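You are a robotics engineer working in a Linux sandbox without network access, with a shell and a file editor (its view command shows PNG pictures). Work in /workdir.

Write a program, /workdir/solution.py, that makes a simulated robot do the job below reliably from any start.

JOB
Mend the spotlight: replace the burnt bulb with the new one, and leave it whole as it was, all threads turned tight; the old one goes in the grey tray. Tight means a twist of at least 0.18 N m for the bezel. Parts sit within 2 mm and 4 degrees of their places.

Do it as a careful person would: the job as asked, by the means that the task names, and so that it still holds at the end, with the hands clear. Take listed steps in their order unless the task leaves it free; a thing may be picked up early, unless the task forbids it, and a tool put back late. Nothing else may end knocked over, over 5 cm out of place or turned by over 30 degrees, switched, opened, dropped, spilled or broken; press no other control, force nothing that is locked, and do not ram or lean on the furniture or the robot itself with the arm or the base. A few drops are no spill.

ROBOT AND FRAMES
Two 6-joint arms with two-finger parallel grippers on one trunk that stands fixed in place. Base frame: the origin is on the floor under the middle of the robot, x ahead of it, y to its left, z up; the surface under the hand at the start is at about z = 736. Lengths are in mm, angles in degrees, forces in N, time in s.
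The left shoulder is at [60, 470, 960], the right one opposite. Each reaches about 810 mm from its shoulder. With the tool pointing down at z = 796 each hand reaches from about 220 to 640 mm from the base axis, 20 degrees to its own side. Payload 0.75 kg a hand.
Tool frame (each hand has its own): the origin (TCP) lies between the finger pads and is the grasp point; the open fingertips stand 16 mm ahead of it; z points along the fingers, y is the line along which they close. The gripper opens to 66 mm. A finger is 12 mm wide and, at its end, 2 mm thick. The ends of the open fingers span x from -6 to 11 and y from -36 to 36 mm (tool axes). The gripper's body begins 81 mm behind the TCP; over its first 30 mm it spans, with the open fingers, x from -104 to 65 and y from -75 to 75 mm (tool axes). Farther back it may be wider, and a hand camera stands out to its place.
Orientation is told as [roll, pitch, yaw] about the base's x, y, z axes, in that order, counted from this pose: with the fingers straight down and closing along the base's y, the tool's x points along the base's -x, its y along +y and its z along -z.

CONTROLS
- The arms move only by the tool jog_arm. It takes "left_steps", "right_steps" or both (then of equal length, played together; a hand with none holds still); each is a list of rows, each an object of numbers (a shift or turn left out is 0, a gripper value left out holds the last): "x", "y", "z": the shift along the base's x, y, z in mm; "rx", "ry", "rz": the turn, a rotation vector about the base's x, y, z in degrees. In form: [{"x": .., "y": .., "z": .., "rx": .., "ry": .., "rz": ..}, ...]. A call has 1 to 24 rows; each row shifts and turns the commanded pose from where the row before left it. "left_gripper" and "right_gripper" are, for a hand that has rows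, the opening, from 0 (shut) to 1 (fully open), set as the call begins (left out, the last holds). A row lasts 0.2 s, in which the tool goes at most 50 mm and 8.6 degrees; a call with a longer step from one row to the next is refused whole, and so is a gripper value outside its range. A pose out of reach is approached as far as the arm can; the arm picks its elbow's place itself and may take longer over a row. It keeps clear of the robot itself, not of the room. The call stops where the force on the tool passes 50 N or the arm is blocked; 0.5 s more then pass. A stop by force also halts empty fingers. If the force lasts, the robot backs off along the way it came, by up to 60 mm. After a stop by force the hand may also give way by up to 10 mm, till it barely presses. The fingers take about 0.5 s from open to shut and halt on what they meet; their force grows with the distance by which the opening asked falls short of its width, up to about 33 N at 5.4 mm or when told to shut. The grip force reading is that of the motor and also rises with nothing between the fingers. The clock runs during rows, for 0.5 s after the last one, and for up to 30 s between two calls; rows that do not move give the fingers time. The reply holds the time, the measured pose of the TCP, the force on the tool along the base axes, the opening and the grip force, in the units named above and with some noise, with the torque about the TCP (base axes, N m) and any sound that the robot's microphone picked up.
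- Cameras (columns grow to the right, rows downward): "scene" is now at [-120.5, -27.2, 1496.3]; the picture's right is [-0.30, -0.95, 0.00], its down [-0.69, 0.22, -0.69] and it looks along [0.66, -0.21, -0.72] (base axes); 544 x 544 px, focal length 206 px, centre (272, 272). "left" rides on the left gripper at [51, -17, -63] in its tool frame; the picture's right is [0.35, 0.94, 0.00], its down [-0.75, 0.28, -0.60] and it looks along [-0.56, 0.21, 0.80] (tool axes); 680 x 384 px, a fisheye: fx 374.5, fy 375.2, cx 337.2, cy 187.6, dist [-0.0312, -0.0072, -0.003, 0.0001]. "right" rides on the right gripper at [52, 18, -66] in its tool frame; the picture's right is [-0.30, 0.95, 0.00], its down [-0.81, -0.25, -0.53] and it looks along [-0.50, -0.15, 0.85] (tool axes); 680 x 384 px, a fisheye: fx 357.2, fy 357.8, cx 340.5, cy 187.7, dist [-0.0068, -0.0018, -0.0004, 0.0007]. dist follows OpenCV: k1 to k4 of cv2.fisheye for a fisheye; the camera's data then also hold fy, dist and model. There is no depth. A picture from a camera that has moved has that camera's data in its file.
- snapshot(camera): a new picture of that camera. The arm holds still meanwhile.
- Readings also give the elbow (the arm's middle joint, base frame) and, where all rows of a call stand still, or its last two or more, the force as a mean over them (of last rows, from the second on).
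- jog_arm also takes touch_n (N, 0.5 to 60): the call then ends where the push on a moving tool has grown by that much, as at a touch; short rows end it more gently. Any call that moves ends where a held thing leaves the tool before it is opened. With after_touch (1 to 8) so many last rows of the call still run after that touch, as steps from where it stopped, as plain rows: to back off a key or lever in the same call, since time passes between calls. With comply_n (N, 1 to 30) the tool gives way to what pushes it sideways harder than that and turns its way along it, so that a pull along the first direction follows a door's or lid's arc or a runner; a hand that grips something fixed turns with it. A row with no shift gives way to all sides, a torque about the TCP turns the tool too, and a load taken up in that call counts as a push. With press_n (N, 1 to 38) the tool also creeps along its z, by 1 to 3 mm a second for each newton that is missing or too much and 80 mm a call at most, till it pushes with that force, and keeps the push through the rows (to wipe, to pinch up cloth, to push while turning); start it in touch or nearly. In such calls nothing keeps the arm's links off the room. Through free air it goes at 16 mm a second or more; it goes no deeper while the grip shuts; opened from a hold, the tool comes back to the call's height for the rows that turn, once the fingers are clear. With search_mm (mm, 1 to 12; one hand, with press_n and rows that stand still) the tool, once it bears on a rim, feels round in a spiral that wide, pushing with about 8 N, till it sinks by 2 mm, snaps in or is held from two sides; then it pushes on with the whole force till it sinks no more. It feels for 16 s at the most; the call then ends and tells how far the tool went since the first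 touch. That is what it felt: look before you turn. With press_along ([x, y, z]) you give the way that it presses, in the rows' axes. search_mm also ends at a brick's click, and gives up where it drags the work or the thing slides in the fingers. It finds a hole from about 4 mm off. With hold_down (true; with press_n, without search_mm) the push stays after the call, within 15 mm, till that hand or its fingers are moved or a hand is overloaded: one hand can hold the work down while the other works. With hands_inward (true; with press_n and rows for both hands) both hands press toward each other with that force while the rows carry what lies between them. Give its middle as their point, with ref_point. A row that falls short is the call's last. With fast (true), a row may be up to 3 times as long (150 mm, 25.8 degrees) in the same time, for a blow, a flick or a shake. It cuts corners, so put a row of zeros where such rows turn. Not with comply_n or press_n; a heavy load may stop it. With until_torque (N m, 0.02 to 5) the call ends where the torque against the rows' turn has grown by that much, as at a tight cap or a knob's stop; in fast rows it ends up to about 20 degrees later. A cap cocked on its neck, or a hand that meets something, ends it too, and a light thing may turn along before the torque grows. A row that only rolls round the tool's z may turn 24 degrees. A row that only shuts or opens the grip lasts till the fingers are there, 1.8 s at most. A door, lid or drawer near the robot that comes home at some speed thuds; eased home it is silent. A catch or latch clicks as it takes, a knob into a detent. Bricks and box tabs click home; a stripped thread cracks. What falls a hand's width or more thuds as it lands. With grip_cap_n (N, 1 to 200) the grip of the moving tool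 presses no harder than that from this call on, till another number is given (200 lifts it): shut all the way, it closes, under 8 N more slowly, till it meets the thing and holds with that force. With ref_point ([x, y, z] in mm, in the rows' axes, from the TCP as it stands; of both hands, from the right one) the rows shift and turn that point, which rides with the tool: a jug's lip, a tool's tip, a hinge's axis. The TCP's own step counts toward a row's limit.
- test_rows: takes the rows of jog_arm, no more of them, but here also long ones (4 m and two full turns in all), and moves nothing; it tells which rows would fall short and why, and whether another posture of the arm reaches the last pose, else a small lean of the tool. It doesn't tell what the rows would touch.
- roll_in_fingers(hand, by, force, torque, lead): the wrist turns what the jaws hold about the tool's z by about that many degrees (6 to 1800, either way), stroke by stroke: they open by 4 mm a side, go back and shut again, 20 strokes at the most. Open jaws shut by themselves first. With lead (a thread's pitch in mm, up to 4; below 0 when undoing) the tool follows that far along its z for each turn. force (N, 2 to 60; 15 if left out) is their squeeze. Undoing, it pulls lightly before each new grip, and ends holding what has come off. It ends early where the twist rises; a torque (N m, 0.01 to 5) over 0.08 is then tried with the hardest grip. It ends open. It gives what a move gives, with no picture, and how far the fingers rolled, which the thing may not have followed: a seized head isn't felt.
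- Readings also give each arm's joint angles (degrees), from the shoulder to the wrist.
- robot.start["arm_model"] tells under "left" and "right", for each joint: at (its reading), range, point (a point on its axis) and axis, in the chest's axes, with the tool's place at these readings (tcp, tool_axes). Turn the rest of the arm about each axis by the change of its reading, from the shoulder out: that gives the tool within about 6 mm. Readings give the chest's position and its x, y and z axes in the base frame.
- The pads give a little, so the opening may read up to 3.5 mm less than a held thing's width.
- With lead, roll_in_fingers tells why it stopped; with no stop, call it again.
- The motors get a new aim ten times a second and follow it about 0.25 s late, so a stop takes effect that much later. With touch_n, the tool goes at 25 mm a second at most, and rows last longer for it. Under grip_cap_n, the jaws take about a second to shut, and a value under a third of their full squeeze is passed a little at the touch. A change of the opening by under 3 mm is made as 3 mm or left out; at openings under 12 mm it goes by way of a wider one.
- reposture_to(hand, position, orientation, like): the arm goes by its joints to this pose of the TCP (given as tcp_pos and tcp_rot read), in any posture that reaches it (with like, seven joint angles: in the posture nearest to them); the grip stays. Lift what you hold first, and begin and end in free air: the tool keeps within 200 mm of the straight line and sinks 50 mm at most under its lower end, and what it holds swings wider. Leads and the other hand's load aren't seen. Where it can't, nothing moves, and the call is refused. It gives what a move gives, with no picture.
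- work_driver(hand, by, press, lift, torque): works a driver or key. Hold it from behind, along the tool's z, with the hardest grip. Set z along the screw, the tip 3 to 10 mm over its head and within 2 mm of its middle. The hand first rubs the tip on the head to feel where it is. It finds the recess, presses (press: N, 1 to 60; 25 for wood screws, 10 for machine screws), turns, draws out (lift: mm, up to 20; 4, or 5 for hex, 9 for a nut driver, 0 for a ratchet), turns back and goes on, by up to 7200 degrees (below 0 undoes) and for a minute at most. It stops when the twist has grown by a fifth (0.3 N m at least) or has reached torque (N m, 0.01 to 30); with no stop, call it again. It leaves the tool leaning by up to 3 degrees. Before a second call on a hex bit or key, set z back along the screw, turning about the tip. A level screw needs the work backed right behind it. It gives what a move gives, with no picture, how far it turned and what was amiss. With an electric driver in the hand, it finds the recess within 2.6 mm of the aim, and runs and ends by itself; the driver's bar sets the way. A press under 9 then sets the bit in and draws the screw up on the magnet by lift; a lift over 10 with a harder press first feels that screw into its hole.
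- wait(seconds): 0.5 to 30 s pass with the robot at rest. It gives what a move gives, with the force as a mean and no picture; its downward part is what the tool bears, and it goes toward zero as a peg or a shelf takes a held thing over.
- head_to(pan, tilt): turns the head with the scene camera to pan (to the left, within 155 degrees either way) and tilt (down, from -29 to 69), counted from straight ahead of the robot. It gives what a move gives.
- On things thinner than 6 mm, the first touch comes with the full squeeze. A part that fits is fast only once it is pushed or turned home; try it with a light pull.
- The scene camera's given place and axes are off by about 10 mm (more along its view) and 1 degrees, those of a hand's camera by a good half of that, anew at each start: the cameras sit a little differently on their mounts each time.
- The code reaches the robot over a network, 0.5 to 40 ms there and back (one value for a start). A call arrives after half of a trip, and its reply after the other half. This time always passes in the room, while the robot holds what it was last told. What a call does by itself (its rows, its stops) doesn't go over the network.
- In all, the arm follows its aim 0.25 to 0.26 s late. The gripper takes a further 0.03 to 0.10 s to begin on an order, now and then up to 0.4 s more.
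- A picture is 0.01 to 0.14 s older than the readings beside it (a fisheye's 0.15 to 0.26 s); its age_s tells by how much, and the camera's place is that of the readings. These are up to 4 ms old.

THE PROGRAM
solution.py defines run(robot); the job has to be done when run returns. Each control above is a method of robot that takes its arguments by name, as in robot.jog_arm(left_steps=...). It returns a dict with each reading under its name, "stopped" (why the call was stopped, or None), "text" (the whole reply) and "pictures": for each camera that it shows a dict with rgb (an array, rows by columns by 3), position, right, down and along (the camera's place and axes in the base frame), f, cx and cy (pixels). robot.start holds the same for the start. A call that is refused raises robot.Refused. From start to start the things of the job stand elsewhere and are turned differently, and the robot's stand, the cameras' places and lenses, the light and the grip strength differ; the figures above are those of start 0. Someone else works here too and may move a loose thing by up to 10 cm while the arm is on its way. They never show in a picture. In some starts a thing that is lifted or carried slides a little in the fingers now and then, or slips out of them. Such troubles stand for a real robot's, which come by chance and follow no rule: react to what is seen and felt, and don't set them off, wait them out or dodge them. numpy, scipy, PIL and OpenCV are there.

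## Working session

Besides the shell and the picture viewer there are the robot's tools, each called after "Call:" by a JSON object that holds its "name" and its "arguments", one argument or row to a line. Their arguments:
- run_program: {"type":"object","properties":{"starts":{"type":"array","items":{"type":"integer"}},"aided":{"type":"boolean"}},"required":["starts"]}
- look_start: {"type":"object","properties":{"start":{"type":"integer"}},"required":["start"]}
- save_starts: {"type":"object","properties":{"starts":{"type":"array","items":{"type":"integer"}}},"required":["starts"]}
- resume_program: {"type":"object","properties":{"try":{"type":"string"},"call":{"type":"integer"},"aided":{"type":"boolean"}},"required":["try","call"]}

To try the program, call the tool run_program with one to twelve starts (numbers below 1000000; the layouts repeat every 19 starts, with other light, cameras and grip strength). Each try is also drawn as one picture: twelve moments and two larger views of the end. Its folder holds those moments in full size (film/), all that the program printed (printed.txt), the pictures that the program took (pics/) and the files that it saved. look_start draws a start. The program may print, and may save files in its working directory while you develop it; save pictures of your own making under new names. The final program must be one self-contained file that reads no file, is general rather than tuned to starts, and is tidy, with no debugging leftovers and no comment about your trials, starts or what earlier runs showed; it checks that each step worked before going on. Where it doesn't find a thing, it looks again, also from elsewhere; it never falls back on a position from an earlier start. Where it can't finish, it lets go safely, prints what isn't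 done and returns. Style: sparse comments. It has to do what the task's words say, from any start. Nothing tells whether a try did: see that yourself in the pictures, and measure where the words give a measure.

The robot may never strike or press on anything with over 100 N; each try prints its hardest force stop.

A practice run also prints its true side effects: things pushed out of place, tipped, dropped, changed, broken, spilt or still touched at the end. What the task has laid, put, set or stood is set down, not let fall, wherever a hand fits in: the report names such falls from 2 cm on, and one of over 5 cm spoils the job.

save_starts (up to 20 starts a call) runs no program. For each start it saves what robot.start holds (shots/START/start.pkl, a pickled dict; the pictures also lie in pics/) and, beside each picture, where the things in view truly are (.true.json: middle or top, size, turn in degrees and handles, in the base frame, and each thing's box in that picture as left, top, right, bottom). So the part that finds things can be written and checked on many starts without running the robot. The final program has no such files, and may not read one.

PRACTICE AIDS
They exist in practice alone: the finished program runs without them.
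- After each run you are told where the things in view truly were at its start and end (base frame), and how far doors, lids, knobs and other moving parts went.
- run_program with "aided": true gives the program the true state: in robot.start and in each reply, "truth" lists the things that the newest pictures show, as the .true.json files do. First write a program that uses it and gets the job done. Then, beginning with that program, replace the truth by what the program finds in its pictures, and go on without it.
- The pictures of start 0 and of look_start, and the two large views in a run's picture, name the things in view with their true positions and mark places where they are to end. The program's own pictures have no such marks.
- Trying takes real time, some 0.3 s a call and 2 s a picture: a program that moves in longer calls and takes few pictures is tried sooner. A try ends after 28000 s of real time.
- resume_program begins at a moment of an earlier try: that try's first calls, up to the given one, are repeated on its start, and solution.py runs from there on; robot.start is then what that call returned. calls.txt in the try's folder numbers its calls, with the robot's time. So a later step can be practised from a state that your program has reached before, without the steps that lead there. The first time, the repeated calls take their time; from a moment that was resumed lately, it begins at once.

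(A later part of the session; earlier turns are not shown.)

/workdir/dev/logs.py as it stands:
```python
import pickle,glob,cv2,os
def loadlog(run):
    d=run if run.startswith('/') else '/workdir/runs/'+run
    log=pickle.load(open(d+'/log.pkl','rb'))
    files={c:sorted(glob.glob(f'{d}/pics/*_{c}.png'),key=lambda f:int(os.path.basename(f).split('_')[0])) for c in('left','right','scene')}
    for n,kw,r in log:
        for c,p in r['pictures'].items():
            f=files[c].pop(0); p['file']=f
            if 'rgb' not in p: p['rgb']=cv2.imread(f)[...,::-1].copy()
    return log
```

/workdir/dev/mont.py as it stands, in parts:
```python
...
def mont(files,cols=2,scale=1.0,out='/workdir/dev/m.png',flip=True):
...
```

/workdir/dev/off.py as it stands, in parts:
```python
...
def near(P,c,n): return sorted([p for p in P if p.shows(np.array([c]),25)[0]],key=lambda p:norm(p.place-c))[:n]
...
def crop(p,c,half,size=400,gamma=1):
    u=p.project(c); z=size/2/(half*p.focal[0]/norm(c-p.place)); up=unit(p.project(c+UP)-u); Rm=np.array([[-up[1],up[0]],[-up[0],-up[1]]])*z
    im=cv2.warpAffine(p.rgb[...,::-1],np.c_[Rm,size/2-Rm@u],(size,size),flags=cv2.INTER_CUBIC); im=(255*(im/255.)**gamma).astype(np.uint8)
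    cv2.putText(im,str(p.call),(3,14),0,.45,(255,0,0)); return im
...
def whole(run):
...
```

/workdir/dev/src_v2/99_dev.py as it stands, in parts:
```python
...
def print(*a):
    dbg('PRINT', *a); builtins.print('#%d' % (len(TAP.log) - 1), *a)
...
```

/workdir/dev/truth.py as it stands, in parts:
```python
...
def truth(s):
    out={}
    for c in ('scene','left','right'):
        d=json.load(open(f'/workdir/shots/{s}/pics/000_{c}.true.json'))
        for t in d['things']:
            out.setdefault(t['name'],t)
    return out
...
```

```bash
cd /workdir/dev && sed -n 1,420p src/50_job.py
```

```text
GAZE = np.array([-0.5, 0.0, 0.866])
# Views round the lamp: the aim's offset in x and y, the tool's yaw, lean and roll, and the distance.
SURVEY = [(-40, 130, 20, -5, 0, 260), (20, 20, -10, 30, 10, 330), (40, 0, -55, 25, -10, 330), (0, 0, -65, 5, 10, 230),
          (-60, -80, -60, 10, -8, 260), (20, -30, -30, 25, -12, 310), (20, 0, 15, 20, -10, 290), (0, 0, 10, 0, -15, 220),
          (-70, 0, -10, -15, -10, 230), (30, 40, -20, 10, 12, 250), (0, 0, -35, 15, 0, 240)]
PACE = np.array([1.8, 1.8, 2.5, 6, 6, 7])
SHOULDER = 37.9
TRAY_FLOOR = 4.0
# Ways to screw: the tool's lean and half of the stroke that goes with it.
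STROKES = [(0, 85), (6, 65), (10, 55), (15, 50), (22, 45)]
TIGHT = 0.65


class Thing:
    """A thing of the job. A part is pinched at a level, so deep in the fingers, and enters its seat so far."""

    def __init__(self, name, solid, tint, sure, pinch=0.0, depth=0.0, seat=0.0, entry=0.0):
        self.name, self.solid, self.tint, self.sure = name, solid, tint, sure
        self.pinch, self.depth, self.seat, self.entry = pinch, depth, seat, entry * solid.scale[2]
        self.opening = min(OPEN, 2 * solid.radius + 14)
        self.overlap = solid.height - pinch * solid.scale[2] + depth

    def is_at(self, found, doubt=0.0):
        """Takes a fitted solid for the thing if it matches well enough."""
        if found.match > self.sure + doubt:
            self.solid = found
        return self.solid is found

    def fills(self, width):
        return abs(width + 1.2 - 2 * self.solid.radius) < 3.5

    def standing(self, foot):
        return Solid(self.solid.shape, foot, self.solid.scale)

    def in_hand(self, lean):
        """The part in tool axes when the fingers lean so against its axis."""
        solid = self.standing(np.zeros(3)).turned(facing(0, lean).T)
        return solid.moved([3.3, 0, TIP - self.depth] - solid.at(self.pinch))


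def hand_gap(arm, local, width):
    """How far the hand keeps from these points, given in tool axes."""
    x, y, back = local[:, 0], np.abs(local[:, 1]), TIP - local[:, 2]
    out = y - width / 2
    fingers = np.max([-back, back - 100, np.abs(x - 3.3) - 5 - 0.21 * back, -out, 0.92 * (out - 1.6 - 0.43 * back)], 0)
    body = np.max([TIP + 81 - back, x - 65, -104 - x, y - 75], 0)
    return np.min([fingers, body, norm(local - arm.mount[0]) - 22])


def joint_path(corners):
    return [q for a, b in zip(corners, corners[1:]) for q in np.linspace(a, b, 2 + int(np.max(np.abs(b - a) / PACE)))[1:]]


def viewpoint(arm, target, R, distance):
    return target - R @ (distance * GAZE + arm.mount[0] * [1, 0, 1])


class Job:
    def __init__(self, robot):
        self.robot = robot
        self.arms = [Arm(robot, "left"), Arm(robot, "right")]
        self.arm = self.part = self.held = self.source = self.bench = None
        self.things, self.fixed = [], []

    # Getting to know the table

    def rough_lamp(self):
        for pan in (0, 20, -20):
            self.robot.head_to(pan=pan, tilt=50)
            self.robot.wait(seconds=0.5)
            place = spot_lamp(Picture(self.robot.snapshot(camera="scene")["pictures"]["scene"]))
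            if place is not None:
                return place
        raise Failure("the lamp was not found")

    def survey(self, arm, lamp):
        """Calibrates the arm on views round the lamp; gives the pictures, the points seen and the bezel."""
        pictures = []
        for farther in (0, 40):
            for dx, dy, yaw, lean, roll, distance in SURVEY:
                R = facing(arm.hand * yaw, lean, arm.hand * roll)
                p = viewpoint(arm, lamp + [dx, arm.hand * dy, 70], R, distance + farther)
                q = arm.solve(arm.within_reach(np.r_[p[:2], max(p[2], lamp[2] + 170)], R), R)
                if q is not None:
                    arm.follow(joint_path([arm.q, q]), rest=2)
                    pictures.append(arm.snap())
            arm.park()
            try:
                points = calibrate(arm, pictures)
            except Trouble as trouble:
                print(trouble)
                continue
            guess = Solid(BEZEL, lamp + SHOULDER * UP, 1.0)
            shifts = lattice((90, 90, 0), 5)
            guess = guess.moved(shifts[votes(orange, pictures, guess.middle + shifts, 45).argmax()])
            bezel = fit([Solid(BEZEL, guess.foot, k) for k in (0.94, 1, 1.06)], best_views(pictures, guess), (16, 16, 20), size=0.03, step=4)
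            bezel = refine(bezel, pictures, (3, 3, 3), size=0.03)
            dbg("bezel", arm.side, bezel.foot, bezel.scale, bezel.match)
            if bezel.match > 0.6:
                return pictures, points, bezel
        raise Failure(f"the {arm.side} hand's camera did not make out the lamp")

    def explore(self):
        for arm in self.arms:
            arm.park()
            arm.grip(OPEN)
        lamp = self.rough_lamp()
        self.arms.sort(key=lambda arm: norm(arm.shoulder - lamp))
        pictures, points, bezel = self.survey(self.arms[0], lamp)
        more_pictures, more_points, again = self.survey(self.arms[1], bezel.at(-SHOULDER))
        R = align(self.arms[1], more_points, again.middle, points, bezel.middle)
        for picture in more_pictures:
            picture.locate()
        pictures, points = pictures + more_pictures, np.vstack([points, (more_points - again.middle) @ R.T + bezel.middle])
        self.arms.sort(key=lambda arm: arm.stretch(bezel.foot, FINGERS_DOWN))

        size = np.mean([bezel.scale, again.scale])
        boards = [Solid(BOARD, bezel.at(-SHOULDER), size, turn([0, 0, yaw])) for yaw in range(0, 180, 6)]
        board = fit(boards, best_views(pictures, boards[0], 8), (2, 2, 3), (0, 0, 4), others=[bezel], step=3)
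        if board.match < 0.5:
            raise Failure("the lamp's board was not made out")
        self.fixed = [board, Solid(BODY, board.foot, size, board.frame)]
        self.neck = Solid(NECK, np.r_[bezel.foot[:2], board.at(SHOULDER)[2]], size)
        self.bench = Bench(pictures, points, board.foot)

        self.bezel = Thing("bezel", Solid(BEZEL, bezel.foot, size), orange, 0.5, pinch=50, depth=10, seat=5.5, entry=56)
        self.reflector = Thing("reflector", Solid(REFLECTOR, self.neck.at(17.4), size), busy, 0.35, pinch=30, depth=8, seat=17.4, entry=7)
        self.old = Thing("burnt bulb", Solid(BULB, self.neck.at(1.5), size), dark, 0.35, pinch=17.5, depth=5, seat=1.5, entry=8)
        self.new = Thing("new bulb", self.old.solid, gold, 0.45, pinch=17.5, depth=5, seat=1.5, entry=8)
        self.tray = Thing("scrap tray", Solid(TRAY, board.foot, 1.0), self.bench.grey, 0.4)
        self.things = [self.bezel, self.reflector, self.old]
        frame(self)
        for thing in (self.tray, self.new):
            self.seek(thing, list(pictures))
            self.things.insert(-3, thing)
        self.bench.note_clutter(self.solids())

    # Looking

    def on_lamp(self, solid):
        return norm((solid.middle - self.neck.foot)[:2]) < 25

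    def solids(self, without=None):
        if self.part:
            self.part.solid = self.held.moved(*self.arm.pose())
        return self.fixed + [self.neck] + [thing.solid for thing in self.things if thing is not without]

    def look(self, point, aside=0.0, distance=200.0):
        arm, points = self.arm, self.obstacles()
        for farther, lean in itertools.product(range(0, 200, 20), (0, 10, -10, 20, -20, 30)):
            R = facing(arm.bearing(point) + aside, lean)
            wanted = viewpoint(arm, point, R, distance + farther)
            p = arm.within_reach(wanted, R)
            if norm(p - wanted) <= farther / 2 and arm.reaches(p, R) and self.gap(p, R, points) > 20:
                self.travel(p, R)
                break
        return arm.snap()

    def confirm(self, thing, pictures, rise=0.1):
        """Whether the pictures show the thing about where it is thought to be; notes its place."""
        found = fit([thing.solid], best_views(pictures, thing.solid), (6, 6, rise), (0, 0, 3), others=self.solids(thing), tries=3)
        seen("confirm", thing, found)
        return thing.is_at(found)

    def inspect(self, part, pictures):
        """Whether the pictures show the part on the lamp, seated or cocked; notes its place."""
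        others, seat = self.solids(part), self.seat_of(part)[0]
        seated = fit([seat], pictures, (4, 4, 2), (3, 3, 0), others=others)
        tilts = turn([[0, 0, 0], *(tilt * heading(way) for tilt in (14, 30) for way in range(0, 360, 45))])
        guesses = [seat.turned(R).moved(height * UP) for R in tilts for height in np.arange(5, part.entry + 5, 16)]
        cocked = fit(guesses, pictures, (12, 12, 8), (8, 8, 0), others=others, step=4) if seated.match < 0.75 else seated
        seen("seated", part, seated)
        seen("cocked", part, cocked)
        return part.is_at(cocked if cocked.match > seated.match + 0.08 else seated)

    def search(self, thing, pictures):
        """Whether the pictures show the thing anywhere on the table; notes its place."""
        others, model, boxy = self.solids(thing), thing.standing(np.zeros(3)), thing is self.tray
        places = self.bench.cells[self.bench.top]
        places = places[np.all([solid.distance(places + 10 * UP) > 5 for solid in others if solid.shape is not TRAY], 0)]
        places += np.outer((self.tray.solid.distance(places + 10 * UP) < 0) * (not boxy), TRAY_FLOOR * UP)
        fits = []
        for index in peaks(votes(thing.tint, pictures, places + model.middle, 0.7 * model.bulk), places, 2 if boxy else 7, 1.5 * model.bulk):
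            guesses = [model.moved(places[index], turn([0, 0, yaw])) for yaw in range(0, 180 if boxy else 1, 10)]
            fits.append(fit(guesses, best_views(pictures, guesses[0]), (16, 16, 0.5), (0, 0, 8), others=others, step=4, tries=3))
        found = max(fits, key=lambda solid: solid.match)
        if boxy:
            guesses = [Solid(TRAY, found.foot, 1 + change, found.frame) for change in lattice((0.11, 0.11, 0), 0.035)]
            found = fit(guesses, best_views(pictures, found), (6, 6, 1), (0, 0, 3), 0.03, others)
        seen("search", thing, found)
        return thing.is_at(found, 0.05)

    def seek(self, thing, pictures):
        """Searches the pictures for the thing, and takes more from all round till it shows."""
        rounds = [(arm, side) for arm in ([self.arm] if self.part else self.arms) for side in (0, 1, -1)]
        while not self.search(thing, pictures):
            if not rounds:
                raise Failure(f"the {thing.name} was not found")
            arm, side = rounds.pop(0)
            self.use(arm)
            for dx, aside in ((-90, -40), (30, -20), (30, 30), (-90, 40)):
                pictures.append(self.look(self.fixed[0].foot + [dx, 140 * side, 0], aside, 260))

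    def find(self, thing):
        """Looks where the thing is; gives the pictures taken."""
        if self.on_lamp(thing.solid):
            pictures = [self.look(thing.solid.middle, aside, 150) for aside in (-50, 0, 50)]
            if self.inspect(thing, pictures):
                return pictures
        else:
            pictures = []
            for aside, distance in ((0, 200), (45, 270), (-45, 270)):
                pictures.append(self.look(thing.solid.middle, aside, distance))
                if self.confirm(thing, pictures[-1:]):
                    return pictures
        self.seek(thing, pictures)
        return pictures

    def review(self, pictures):
        """Checks where all loose things are, as someone may have moved one."""
        for thing in self.things:
            if not self.on_lamp(thing.solid) and not self.confirm(thing, pictures):
                pictures = pictures + self.find(thing)

    def sight_lamp(self):
        pictures = [self.look(self.neck.at(15), aside, 130) for aside in (-40, 40)]
        others = [solid for solid in self.solids() if solid is not self.neck]
        found = fit([self.neck], pictures, (3, 3, 1), others=others, step=1.5)
        dbg("neck", found.foot - self.neck.foot, found.match, "true", lamp_error(found))
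        if found.match > 0.3:
            self.neck = found
        for thing in self.things:
            if self.on_lamp(thing.solid):
                self.confirm(thing, pictures)

    # Moving

    def obstacles(self):
        skins = [solid.skin() for solid in self.solids(self.part)]
        return np.vstack([self.bench.clutter, *skins])

    def gap(self, p, R, points):
        local = (points - p) @ R
        return min(hand_gap(self.arm, local, self.arm.width), self.held.distance(local).min() if self.part else np.inf)

    def travel(self, p, R):
        """Goes up, over and down, high enough to clear everything."""
        arm, points = self.arm, self.obstacles()
        arm.anchor()
        ends = [arm.pose(), (p, R)]
        room = [self.gap(*end, points) - 1 for end in ends]

        def clear(at, axes, margin):
            return self.gap(at, axes, points) > min(margin, *(gap + 0.3 * norm(at - end[0]) for gap, end in zip(room, ends)))

        for margin, height in itertools.product((18, 10, 3), max(ends[0][0][2], p[2]) + np.arange(0, 200, 15)):
            corners = [arm.q, *(arm.solve(arm.within_reach(np.r_[at[:2], height], axes), axes) for at, axes in ends), arm.solve(p, R)]
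            if all(q is not None for q in corners) and all(clear(*arm.pose(q), margin) for q in joint_path(corners)):
                dbg("tight travel", margin) if margin < 18 else None
                return arm.follow(joint_path(corners))
        raise Trouble(f"there is no clear way for the {arm.side} hand")

    def withdraw(self):
        self.travel(np.array([330, 330 * self.arm.hand, 1000]), facing(-20 * self.arm.hand))
        self.arm.park()

    def use(self, arm):
        if arm is not self.arm:
            self.withdraw()
            self.arm = arm

    # Carrying

    def stance(self, arm, part, held, solid):
        """The cost and tool axes of the best way to have the part, held so, at the place of the solid."""
        at_lamp = self.on_lamp(solid)
        points = np.vstack([self.bench.clutter] + [s.skin() for s in self.solids(part) if s in self.fixed or not (at_lamp and self.on_lamp(s))])
        points, rise, options = points[norm(points - solid.foot) < 320], (at_lamp * part.entry + 25) * UP, []
        for aside in range(-105, 106, 15):
            R = turn([0, 0, arm.bearing(solid.foot) + aside]) @ swing(FINGERS_DOWN @ held.axis, UP) @ FINGERS_DOWN
            p = solid.middle - R @ held.middle
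            if not any(arm.overreach(at, R) for at in (p, p + rise)):
                gap = hand_gap(arm, (points - p) @ R, part.opening)
                if gap > 2:
                    options.append((abs(aside) / 15 + max(0, 12 - gap) ** 2 / 3 + max(0, abs(arm.stretch(p, R) - 435) - 105) ** 2 / 200, p, R))
        for cost, p, R in sorted(options, key=lambda option: option[0]):
            if arm.reaches(p, R) and arm.reaches(p + rise, R):
                return cost, R
        return np.inf, None

    def plan(self, part, goals):
        """The best arm, hold, tool axes and goal for moving the part to one of the goals."""
        best = np.inf, None
        for arm, lean in itertools.product(self.arms, (8, 0, 15, -8, 22, -15, 29, -22, 36)):
            held = part.in_hand(lean)
            cost = abs(lean - 6) / 4 + 2 * (arm is not self.arm)
            if cost < best[0]:
                taking, R = self.stance(arm, part, held, part.solid)
                for rank, goal in enumerate(goals):
                    if cost + taking + rank < best[0]:
                        total = cost + taking + rank + self.stance(arm, part, held, goal)[0]
                        if total < best[0]:
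                            best = total, (arm, held, R, goal)
        dbg("plan", part.name, best[0], best[1] and (best[1][0].side, round(180 - best[1][1].tilt), round(bearing_of(-best[1][2][:, 0])), best[1][3].foot))
        return best[1]

    def free_spots(self, part, near=None):
        cells = self.bench.cells.reshape(-1, 3)
        room = np.min([self.bench.margin.ravel()] + [solid.distance(cells + 10 * UP) for solid in self.solids(part)], 0) - part.solid.radius
        awkward = np.maximum(np.abs(norm((cells - self.arms[0].shoulder)[:, :2]) - 490) - 60, 0)
        scores = np.minimum(room, 45) - (0.08 * norm(cells - self.neck.foot) + 0.15 * awkward if near is None else 0.4 * norm(cells - near))
        return [part.standing(cells[index]) for index in peaks(np.where(room > 12, scores, -np.inf), cells, 5, 45)]

    def relay_spots(self, part):
        return self.free_spots(part, np.array([350, 0, self.bench.height]))

    def tray_spots(self, part):
        return [part.standing(np.r_[self.tray.solid.foot[:2], self.bench.height + TRAY_FLOOR])]

    def seat_of(self, part):
        return [part.standing(self.neck.at(part.seat))]

    def is_aside(self, part):
        return not self.on_lamp(part.solid)

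    def is_in_tray(self, part):
        return self.tray.solid.distance(part.solid.middle) < -4

    def is_seated(self, part):
        off = part.solid.foot - self.neck.at(part.seat)
        return norm(off[:2]) < 3.5 and abs(off[2]) < 2.5 and part.solid.tilt < 6

    def fetch(self, part, goals):
        """Picks the part up in a way that suits a goal; gives that goal."""
        plan = self.plan(part, goals(part)) or self.plan(part, self.relay_spots(part))
        if plan is None:
            raise Failure(f"the {part.name} is out of reach")
        arm, held, R, goal = plan
        self.use(arm)
        if self.on_lamp(goal):
            self.sight_lamp()
            goal = goals(part)[0]
        self.pick(part, held, R)
        return goal

    def pick(self, part, held, R):
        arm = self.arm
        grasp = lambda: part.solid.at(part.pinch) - R @ held.at(part.pinch)
        self.travel(grasp() + (part.overlap + 18) * UP, R)
        if not self.confirm(part, [arm.snap()]):
            raise Trouble(f"the {part.name} is not where it was")
        arm.grip(part.opening)
        arm.settle(grasp() + (part.overlap + 7) * UP, R, 1.4)
        arm.move(grasp(), R)
        arm.settle(grasp(), R, 0.9)
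        arm.relax()
        arm.grip(0)
        st(arm, "shut", grasp(), R)
        if not part.fills(arm.width):
            arm.grip(part.opening)
            raise Trouble(f"the fingers missed the {part.name}")
        held = part.solid.seen_from(*arm.pose())
        held = held.turned(swing(held.axis, held.axis * [1, 0, 1]))
        part.solid = held.moved([0, -held.middle[1], 0]).moved(*arm.pose())
        self.confirm(part, [arm.snap()])
        self.part, self.held, self.source = part, part.solid.seen_from(*arm.pose()), part.solid
        arm.move(arm.pose()[0] + (self.on_lamp(part.solid) * part.entry + 18) * UP, R, 4)

    def check_hold(self):
        """Looks at the part in the fingers; gives whether it has slid."""
        picture, others = self.arm.snap(), self.solids(self.part)
        was = self.held.moved(picture.tcp, picture.tool)
        same = refine(was, [picture], (0.3, 0.3, 0.03), (0.1, 0.1, 0.1), others=others)
        pinch = was.at(self.part.pinch)
        guesses = [was.moved(pinch - R @ pinch, R) for R in turn(np.outer(range(-24, 25, 8), picture.tool[:, 1]))]
        found = fit(guesses, [picture], (6, 6, 9), (4, 4, 4), others=others, step=3)
        seen("hold same", self.part, same)
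        seen("hold free", self.part, found)
        slid = found.match > max(same.match + 0.1, self.part.sure)
        self.held = (found if slid else same).seen_from(picture.tcp, picture.tool)
        return slid

    def place(self, goal):
        arm, part = self.arm, self.part
        entry = self.on_lamp(goal) * part.entry
        in_tray = in_doubt = self.tray.solid.distance(goal.middle) < 0
        for _ in range(5):
            R = self.stance(arm, part, self.held, goal)[1]
            if R is None:
                raise Trouble(f"the {part.name} cannot be put down as it is held")
            self.travel(goal.foot - R @ self.held.foot + (entry + 20 + 20 * in_tray) * UP, R)
            if in_doubt and not self.confirm(self.tray, [arm.snap()]):
                self.find(self.tray)
                in_doubt, goal = norm((self.tray.solid.foot - goal.foot)[:2]) > 8, self.tray_spots(part)[0]
            elif not self.check_hold():
                break
        else:
            raise Trouble(f"the {part.name} did not come to rest over its place")
        home = lambda: goal.foot - R @ self.held.foot
        arm.move(home() + (entry + 8) * UP, R, 4)
        if entry:
            self.insert(home, R, entry)
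        else:
            arm.move(home() - 3 * UP, R, 2, free=False)
        st(arm, "down", home(), R)
        self.let_go(part)
        part.solid = goal

    def insert(self, home, R, entry):
        """Lowers the held part into its seat, and works it round where it catches on the rim."""
        arm = self.arm
        caught = lambda: arm.pose()[0][2] > home()[2] + (2 if entry > 20 else 3.2)
        for above in (5, 3):
            arm.nudge(home() + (entry + above) * UP, R)
        arm.settle(home() + (entry + 2) * UP, R)
        st(arm, "entry", home() + entry * UP, R)
        if entry > 20:
```

```bash
cd /workdir/dev && sed -n 421,1000p src/50_job.py
```

```text
            arm.move(home() + 7 * UP, R, 3, free=False)
            arm.nudge(home() + 5 * UP, R, free=False)
            st(arm, "deep", home(), R)
        arm.move(home() - 3 * UP, R, 2, free=False)
        if caught():
            self.check_hold()
        toward = bearing_of(home() - arm.pose()[0])
        for radius, around in itertools.product((1.5, 2.7, 4), (0, 60, -60, 180, 120, -120)):
            st(arm, "seat", home(), R)
            if not caught():
                break
            arm.move(np.r_[home()[:2], arm.pose()[0][2] - 3.5] + radius * heading(toward + around), R, free=False)

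    def let_go(self, part):
        self.part = None
        self.arm.relax()
        self.arm.grip(part.opening)
        self.back_off(part.overlap + 16)

    def back_off(self, height):
        p, R = self.arm.pose()
        self.arm.move(self.arm.within_reach(p + height * UP, R), R)
        self.arm.grip(OPEN)

    def recover(self, trouble):
        """Gets an empty hand clear of things, and notes where to look first for a part that has fallen."""
        print(f"Trying again: {trouble}")
        arm, part = self.arm, self.part
        arm.relax()
        if part and not part.fills(arm.width):
            near = norm((arm.pose()[0] - self.neck.foot)[:2]) < 50
            part.solid, self.part = self.seat_of(part)[0] if near else self.source, None
        if not self.part:
            self.back_off(40)

    def bring(self, part, goals, arrived):
        """Moves the part to one of its goals, till it is seen to have arrived."""
        for _ in range(9):
            try:
                if self.part:
                    self.set_aside()
                pictures = self.find(part)
                if arrived(part):
                    return
                self.review(pictures)
                self.place(self.fetch(part, goals))
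            except Trouble as trouble:
                self.recover(trouble)
        raise Failure(f"the {part.name} did not get to its place")

    def set_aside(self):
        spots = self.free_spots(self.part, self.arm.pose()[0]) + [self.source]
        self.place(min(spots, key=lambda spot: self.stance(self.arm, self.part, self.held, spot)[0]))

    # Screwing

    def take_bezel(self, sense):
        """Grips the bezel for a stroke; gives the joint angles along that stroke, a degree apart."""
        arm, bezel, out = self.arm, self.bezel, self.arm.bearing(self.neck.foot)
        lean, half = next((way for way in STROKES if arm.stretch(self.neck.at(62), facing(out + way[1], way[0])) < 574), STROKES[-1])
        R = facing(out - sense * half, lean)
        grasp = lambda: bezel.solid.at(51) - 7 * R[:, 2]
        if norm(arm.pose()[0] - grasp()) > 15:
            self.travel(grasp() + 35 * UP, R)
            self.see_bezel()
            arm.settle(grasp() + 29 * UP, R, 1.4)
            arm.move(grasp(), R)
        else:
            arm.anchor()
            arm.follow(self.arc(grasp(), R, UP, np.linspace(turn_of(arm.pose()[1] @ R.T)[2], 0, 23)[1:]))
        self.see_bezel()
        arm.settle(grasp(), R, 1.2)
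        arm.relax()
        arm.grip(0)
        st(arm, "gripped", grasp(), R)
        if not bezel.fills(arm.width):
            raise Trouble("the fingers missed the bezel")
        p, R = arm.pose()
        return self.arc(p - 3 * UP, R, UP if lean else -R[:, 2], sense * np.arange(1, 2 * half + 1))

    def see_bezel(self):
        if not self.confirm(self.bezel, [self.arm.snap()], 2):
            raise Trouble("the bezel does not stand on the lamp")

    def bezel_gap(self):
        return self.bezel.solid.foot[2] - self.neck.foot[2]

    def arc(self, p, R, axis, angles):
        path, centre = [self.arm.q], p + 7 * R[:, 2]
        for Q in turn(np.outer(angles, axis)):
            path.append(self.arm.solve(centre + Q @ (p - centre), Q @ R, path[-1]))
            if path[-1] is None:
                raise Trouble("the bezel is out of reach")
        return path[1:]

    def turn_bezel(self, sense, play):
        """Turns the bezel stroke by stroke, till play tells that it is enough."""
        self.use(self.arms[0])
        troubles = 0
        for _ in range(36):
            try:
                enough = play(self.take_bezel(sense))
                st(self.arm, "stroke")
                if enough:
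                    return self.let_go(self.bezel)
                self.arm.relax()
                self.arm.grip(OPEN)
            except Trouble as trouble:
                self.arm.grip(OPEN)
                self.recover(trouble)
                self.find(self.bezel)
                troubles += 1
                if troubles > 3 or self.is_aside(self.bezel):
                    break
        raise Trouble("the bezel does not come " + ("loose" if sense > 0 else "tight"))

    def unscrew(self):
        turned, gaps = [0], []

        def loosen(stroke):
            gaps.append(self.bezel_gap())
            self.arm.follow(stroke[3::4], free=False)
            rise = gaps[-1] - np.interp(turned[-1] - 300, turned, gaps, left=-np.inf)
            turned.append(turned[-1] + len(stroke))
            return gaps[-1] > 3.5 and rise < 0.6

        self.turn_bezel(1, loosen)
        dbg("heights", np.array(gaps))

    def tighten(self, stroke):
        """Plays a clockwise stroke, in short runs near the thread's end; gives whether the bezel came tight."""
        arm, pace, twist = self.arm, 8 if self.bezel_gap() < 1.8 else 40, 0.0
        while stroke and twist < TIGHT:
            run = stroke[:1 if twist > 0.3 else 3 if twist > 0.14 else pace]
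            arm.follow(run[::-2][::-1], free=False)
            stroke, twist = stroke[len(run):], arm.twist()
            dbg("run", arm.q[5], twist)
        return twist >= TIGHT

    def screw(self):
        self.turn_bezel(-1, self.tighten)
        self.confirm(self.bezel, [self.look(self.bezel.solid.middle, aside, 160) for aside in (-40, 40)], 2)
        dbg("END bezel level", self.bezel.solid.foot - self.neck.foot)
        if self.bezel_gap() > 1.6:
            raise Trouble("the bezel came tight before it was home")

    # The whole job

    def open_lamp(self):
        self.unscrew()
        for part in (self.bezel, self.reflector):
            self.bring(part, self.free_spots, self.is_aside)

    def scrap_bulb(self):
        self.bring(self.old, self.tray_spots, self.is_in_tray)

    def fit_bulb(self):
        self.bring(self.new, self.seat_of, self.is_seated)

    def close_lamp(self):
        for tries_left in (2, 1, 0):
            for part in (self.reflector, self.bezel):
                self.bring(part, self.seat_of, self.is_seated)
            try:
                return self.screw()
            except Trouble as trouble:
                if not tries_left:
                    raise
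                print(f"Opening the lamp again: {trouble}")
            self.open_lamp()
            self.fit_bulb()

    def check_scrap(self):
        self.find(self.tray)
        self.scrap_bulb()

    def finish(self):
        """Sets down what is still held and takes the hand away."""
        with suppress(Failure):
            if self.part:
                self.set_aside()
        with suppress(Failure):
            if self.part:
                self.lower_held()
        with suppress(Failure):
            if self.bench:
                self.withdraw()

    def lower_held(self):
        p, R = self.arm.pose()
        with suppress(Stopped):
            self.arm.move(p - (self.held.moved(p, R).skin()[:, 2].min() - self.bench.height) * UP, R, 3, free=False, touch_n=15)
        self.let_go(self.part)


def run(robot):
    job = Job(robot)
    steps = [("finding the things", job.explore), ("opening the lamp", job.open_lamp), ("putting the burnt bulb in the tray", job.scrap_bulb),
             ("fitting the new bulb", job.fit_bulb), ("closing the lamp tight", job.close_lamp), ("checking the tray", job.check_scrap)]
    try:
        while steps:
            steps[0][1]()
            steps.pop(0)
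        print("The spotlight is mended.")
    except Failure as failure:
        print(f"Giving up: {failure}. Not done: {', '.join(name for name, _ in steps)}.")
    job.finish()
```

```bash
cd /workdir/dev && cp -r src src_v3 && cat > t_ly.py <<'E'
from off import *
ims=[]
for run in ('028_start209','028_start212'):
    A,P,S=whole(run)
    last=P[max(P)].truth['new bulb']; print(run,last)
    c=np.array(last['centre'])+S['shift']
    Q=[p for p in P.values() if 'new bulb' in p.truth and p.truth['new bulb']['tilt']>60]
    print([(p.call,p.truth['new bulb']['centre']) for p in Q][::4])
    ims+=[crop(p,c,35,300) for p in near(Q,c,8)]
mont(ims,4)
E
python3 t_ly.py; cat mont.py
```

```text
028_start209 {'name': 'new bulb', 'centre': [325.0, 107.0, 749.0], 'size': [26.0, 26.0, 27.0], 'yaw': -139.0, 'tilt': 90, 'foot_top_z': [733.0, 765.0]}
[(377, [325.0, 107.0, 749.0]), (393, [325.0, 107.0, 749.0]), (409, [325.0, 107.0, 749.0]), (426, [325.0, 107.0, 749.0]), (447, [325.0, 107.0, 749.0]), (463, [325.0, 107.0, 749.0]), (479, [325.0, 107.0, 749.0])]
028_start212 {'name': 'new bulb', 'centre': [427.0, 159.0, 757.0], 'size': [24.0, 24.0, 25.0], 'yaw': 146.0, 'tilt': 90, 'foot_top_z': [741.0, 774.0]}
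[(438, [427.0, 159.0, 757.0]), (458, [427.0, 159.0, 757.0]), (474, [427.0, 159.0, 757.0]), (491, [427.0, 159.0, 757.0]), (511, [427.0, 159.0, 757.0]), (527, [427.0, 159.0, 757.0]), (544, [427.0, 159.0, 757.0])]
import sys,cv2,numpy as np,glob,os
def mont(files,cols=2,scale=1.0,out='/workdir/dev/m.png',flip=True):
    ims=[]
    for f in files:
        im=cv2.imread(f) if isinstance(f,str) else f
        if flip and im.shape[:2]==(384,680): im=im[::-1,::-1].copy()
        im=cv2.resize(im,None,fx=scale,fy=scale,interpolation=cv2.INTER_CUBIC if scale>1 else cv2.INTER_AREA)
        if isinstance(f,str): cv2.putText(im,f.replace('runs/','').replace('pics/','')[-40:],(3,14),0,0.45,(0,255,255),1)
        ims.append(im)
    H=max(i.shape[0] for i in ims);W=max(i.shape[1] for i in ims)
    rows=-(-len(ims)//cols); M=np.zeros((rows*H,cols*W,3),np.uint8)
    for k,i in enumerate(ims): M[k//cols*H:k//cols*H+i.shape[0],k%cols*W:k%cols*W+i.shape[1]]=i
    cv2.imwrite(out,M)
if __name__=='__main__':
    mont(sys.argv[3:],int(sys.argv[1]),float(sys.argv[2]))
```

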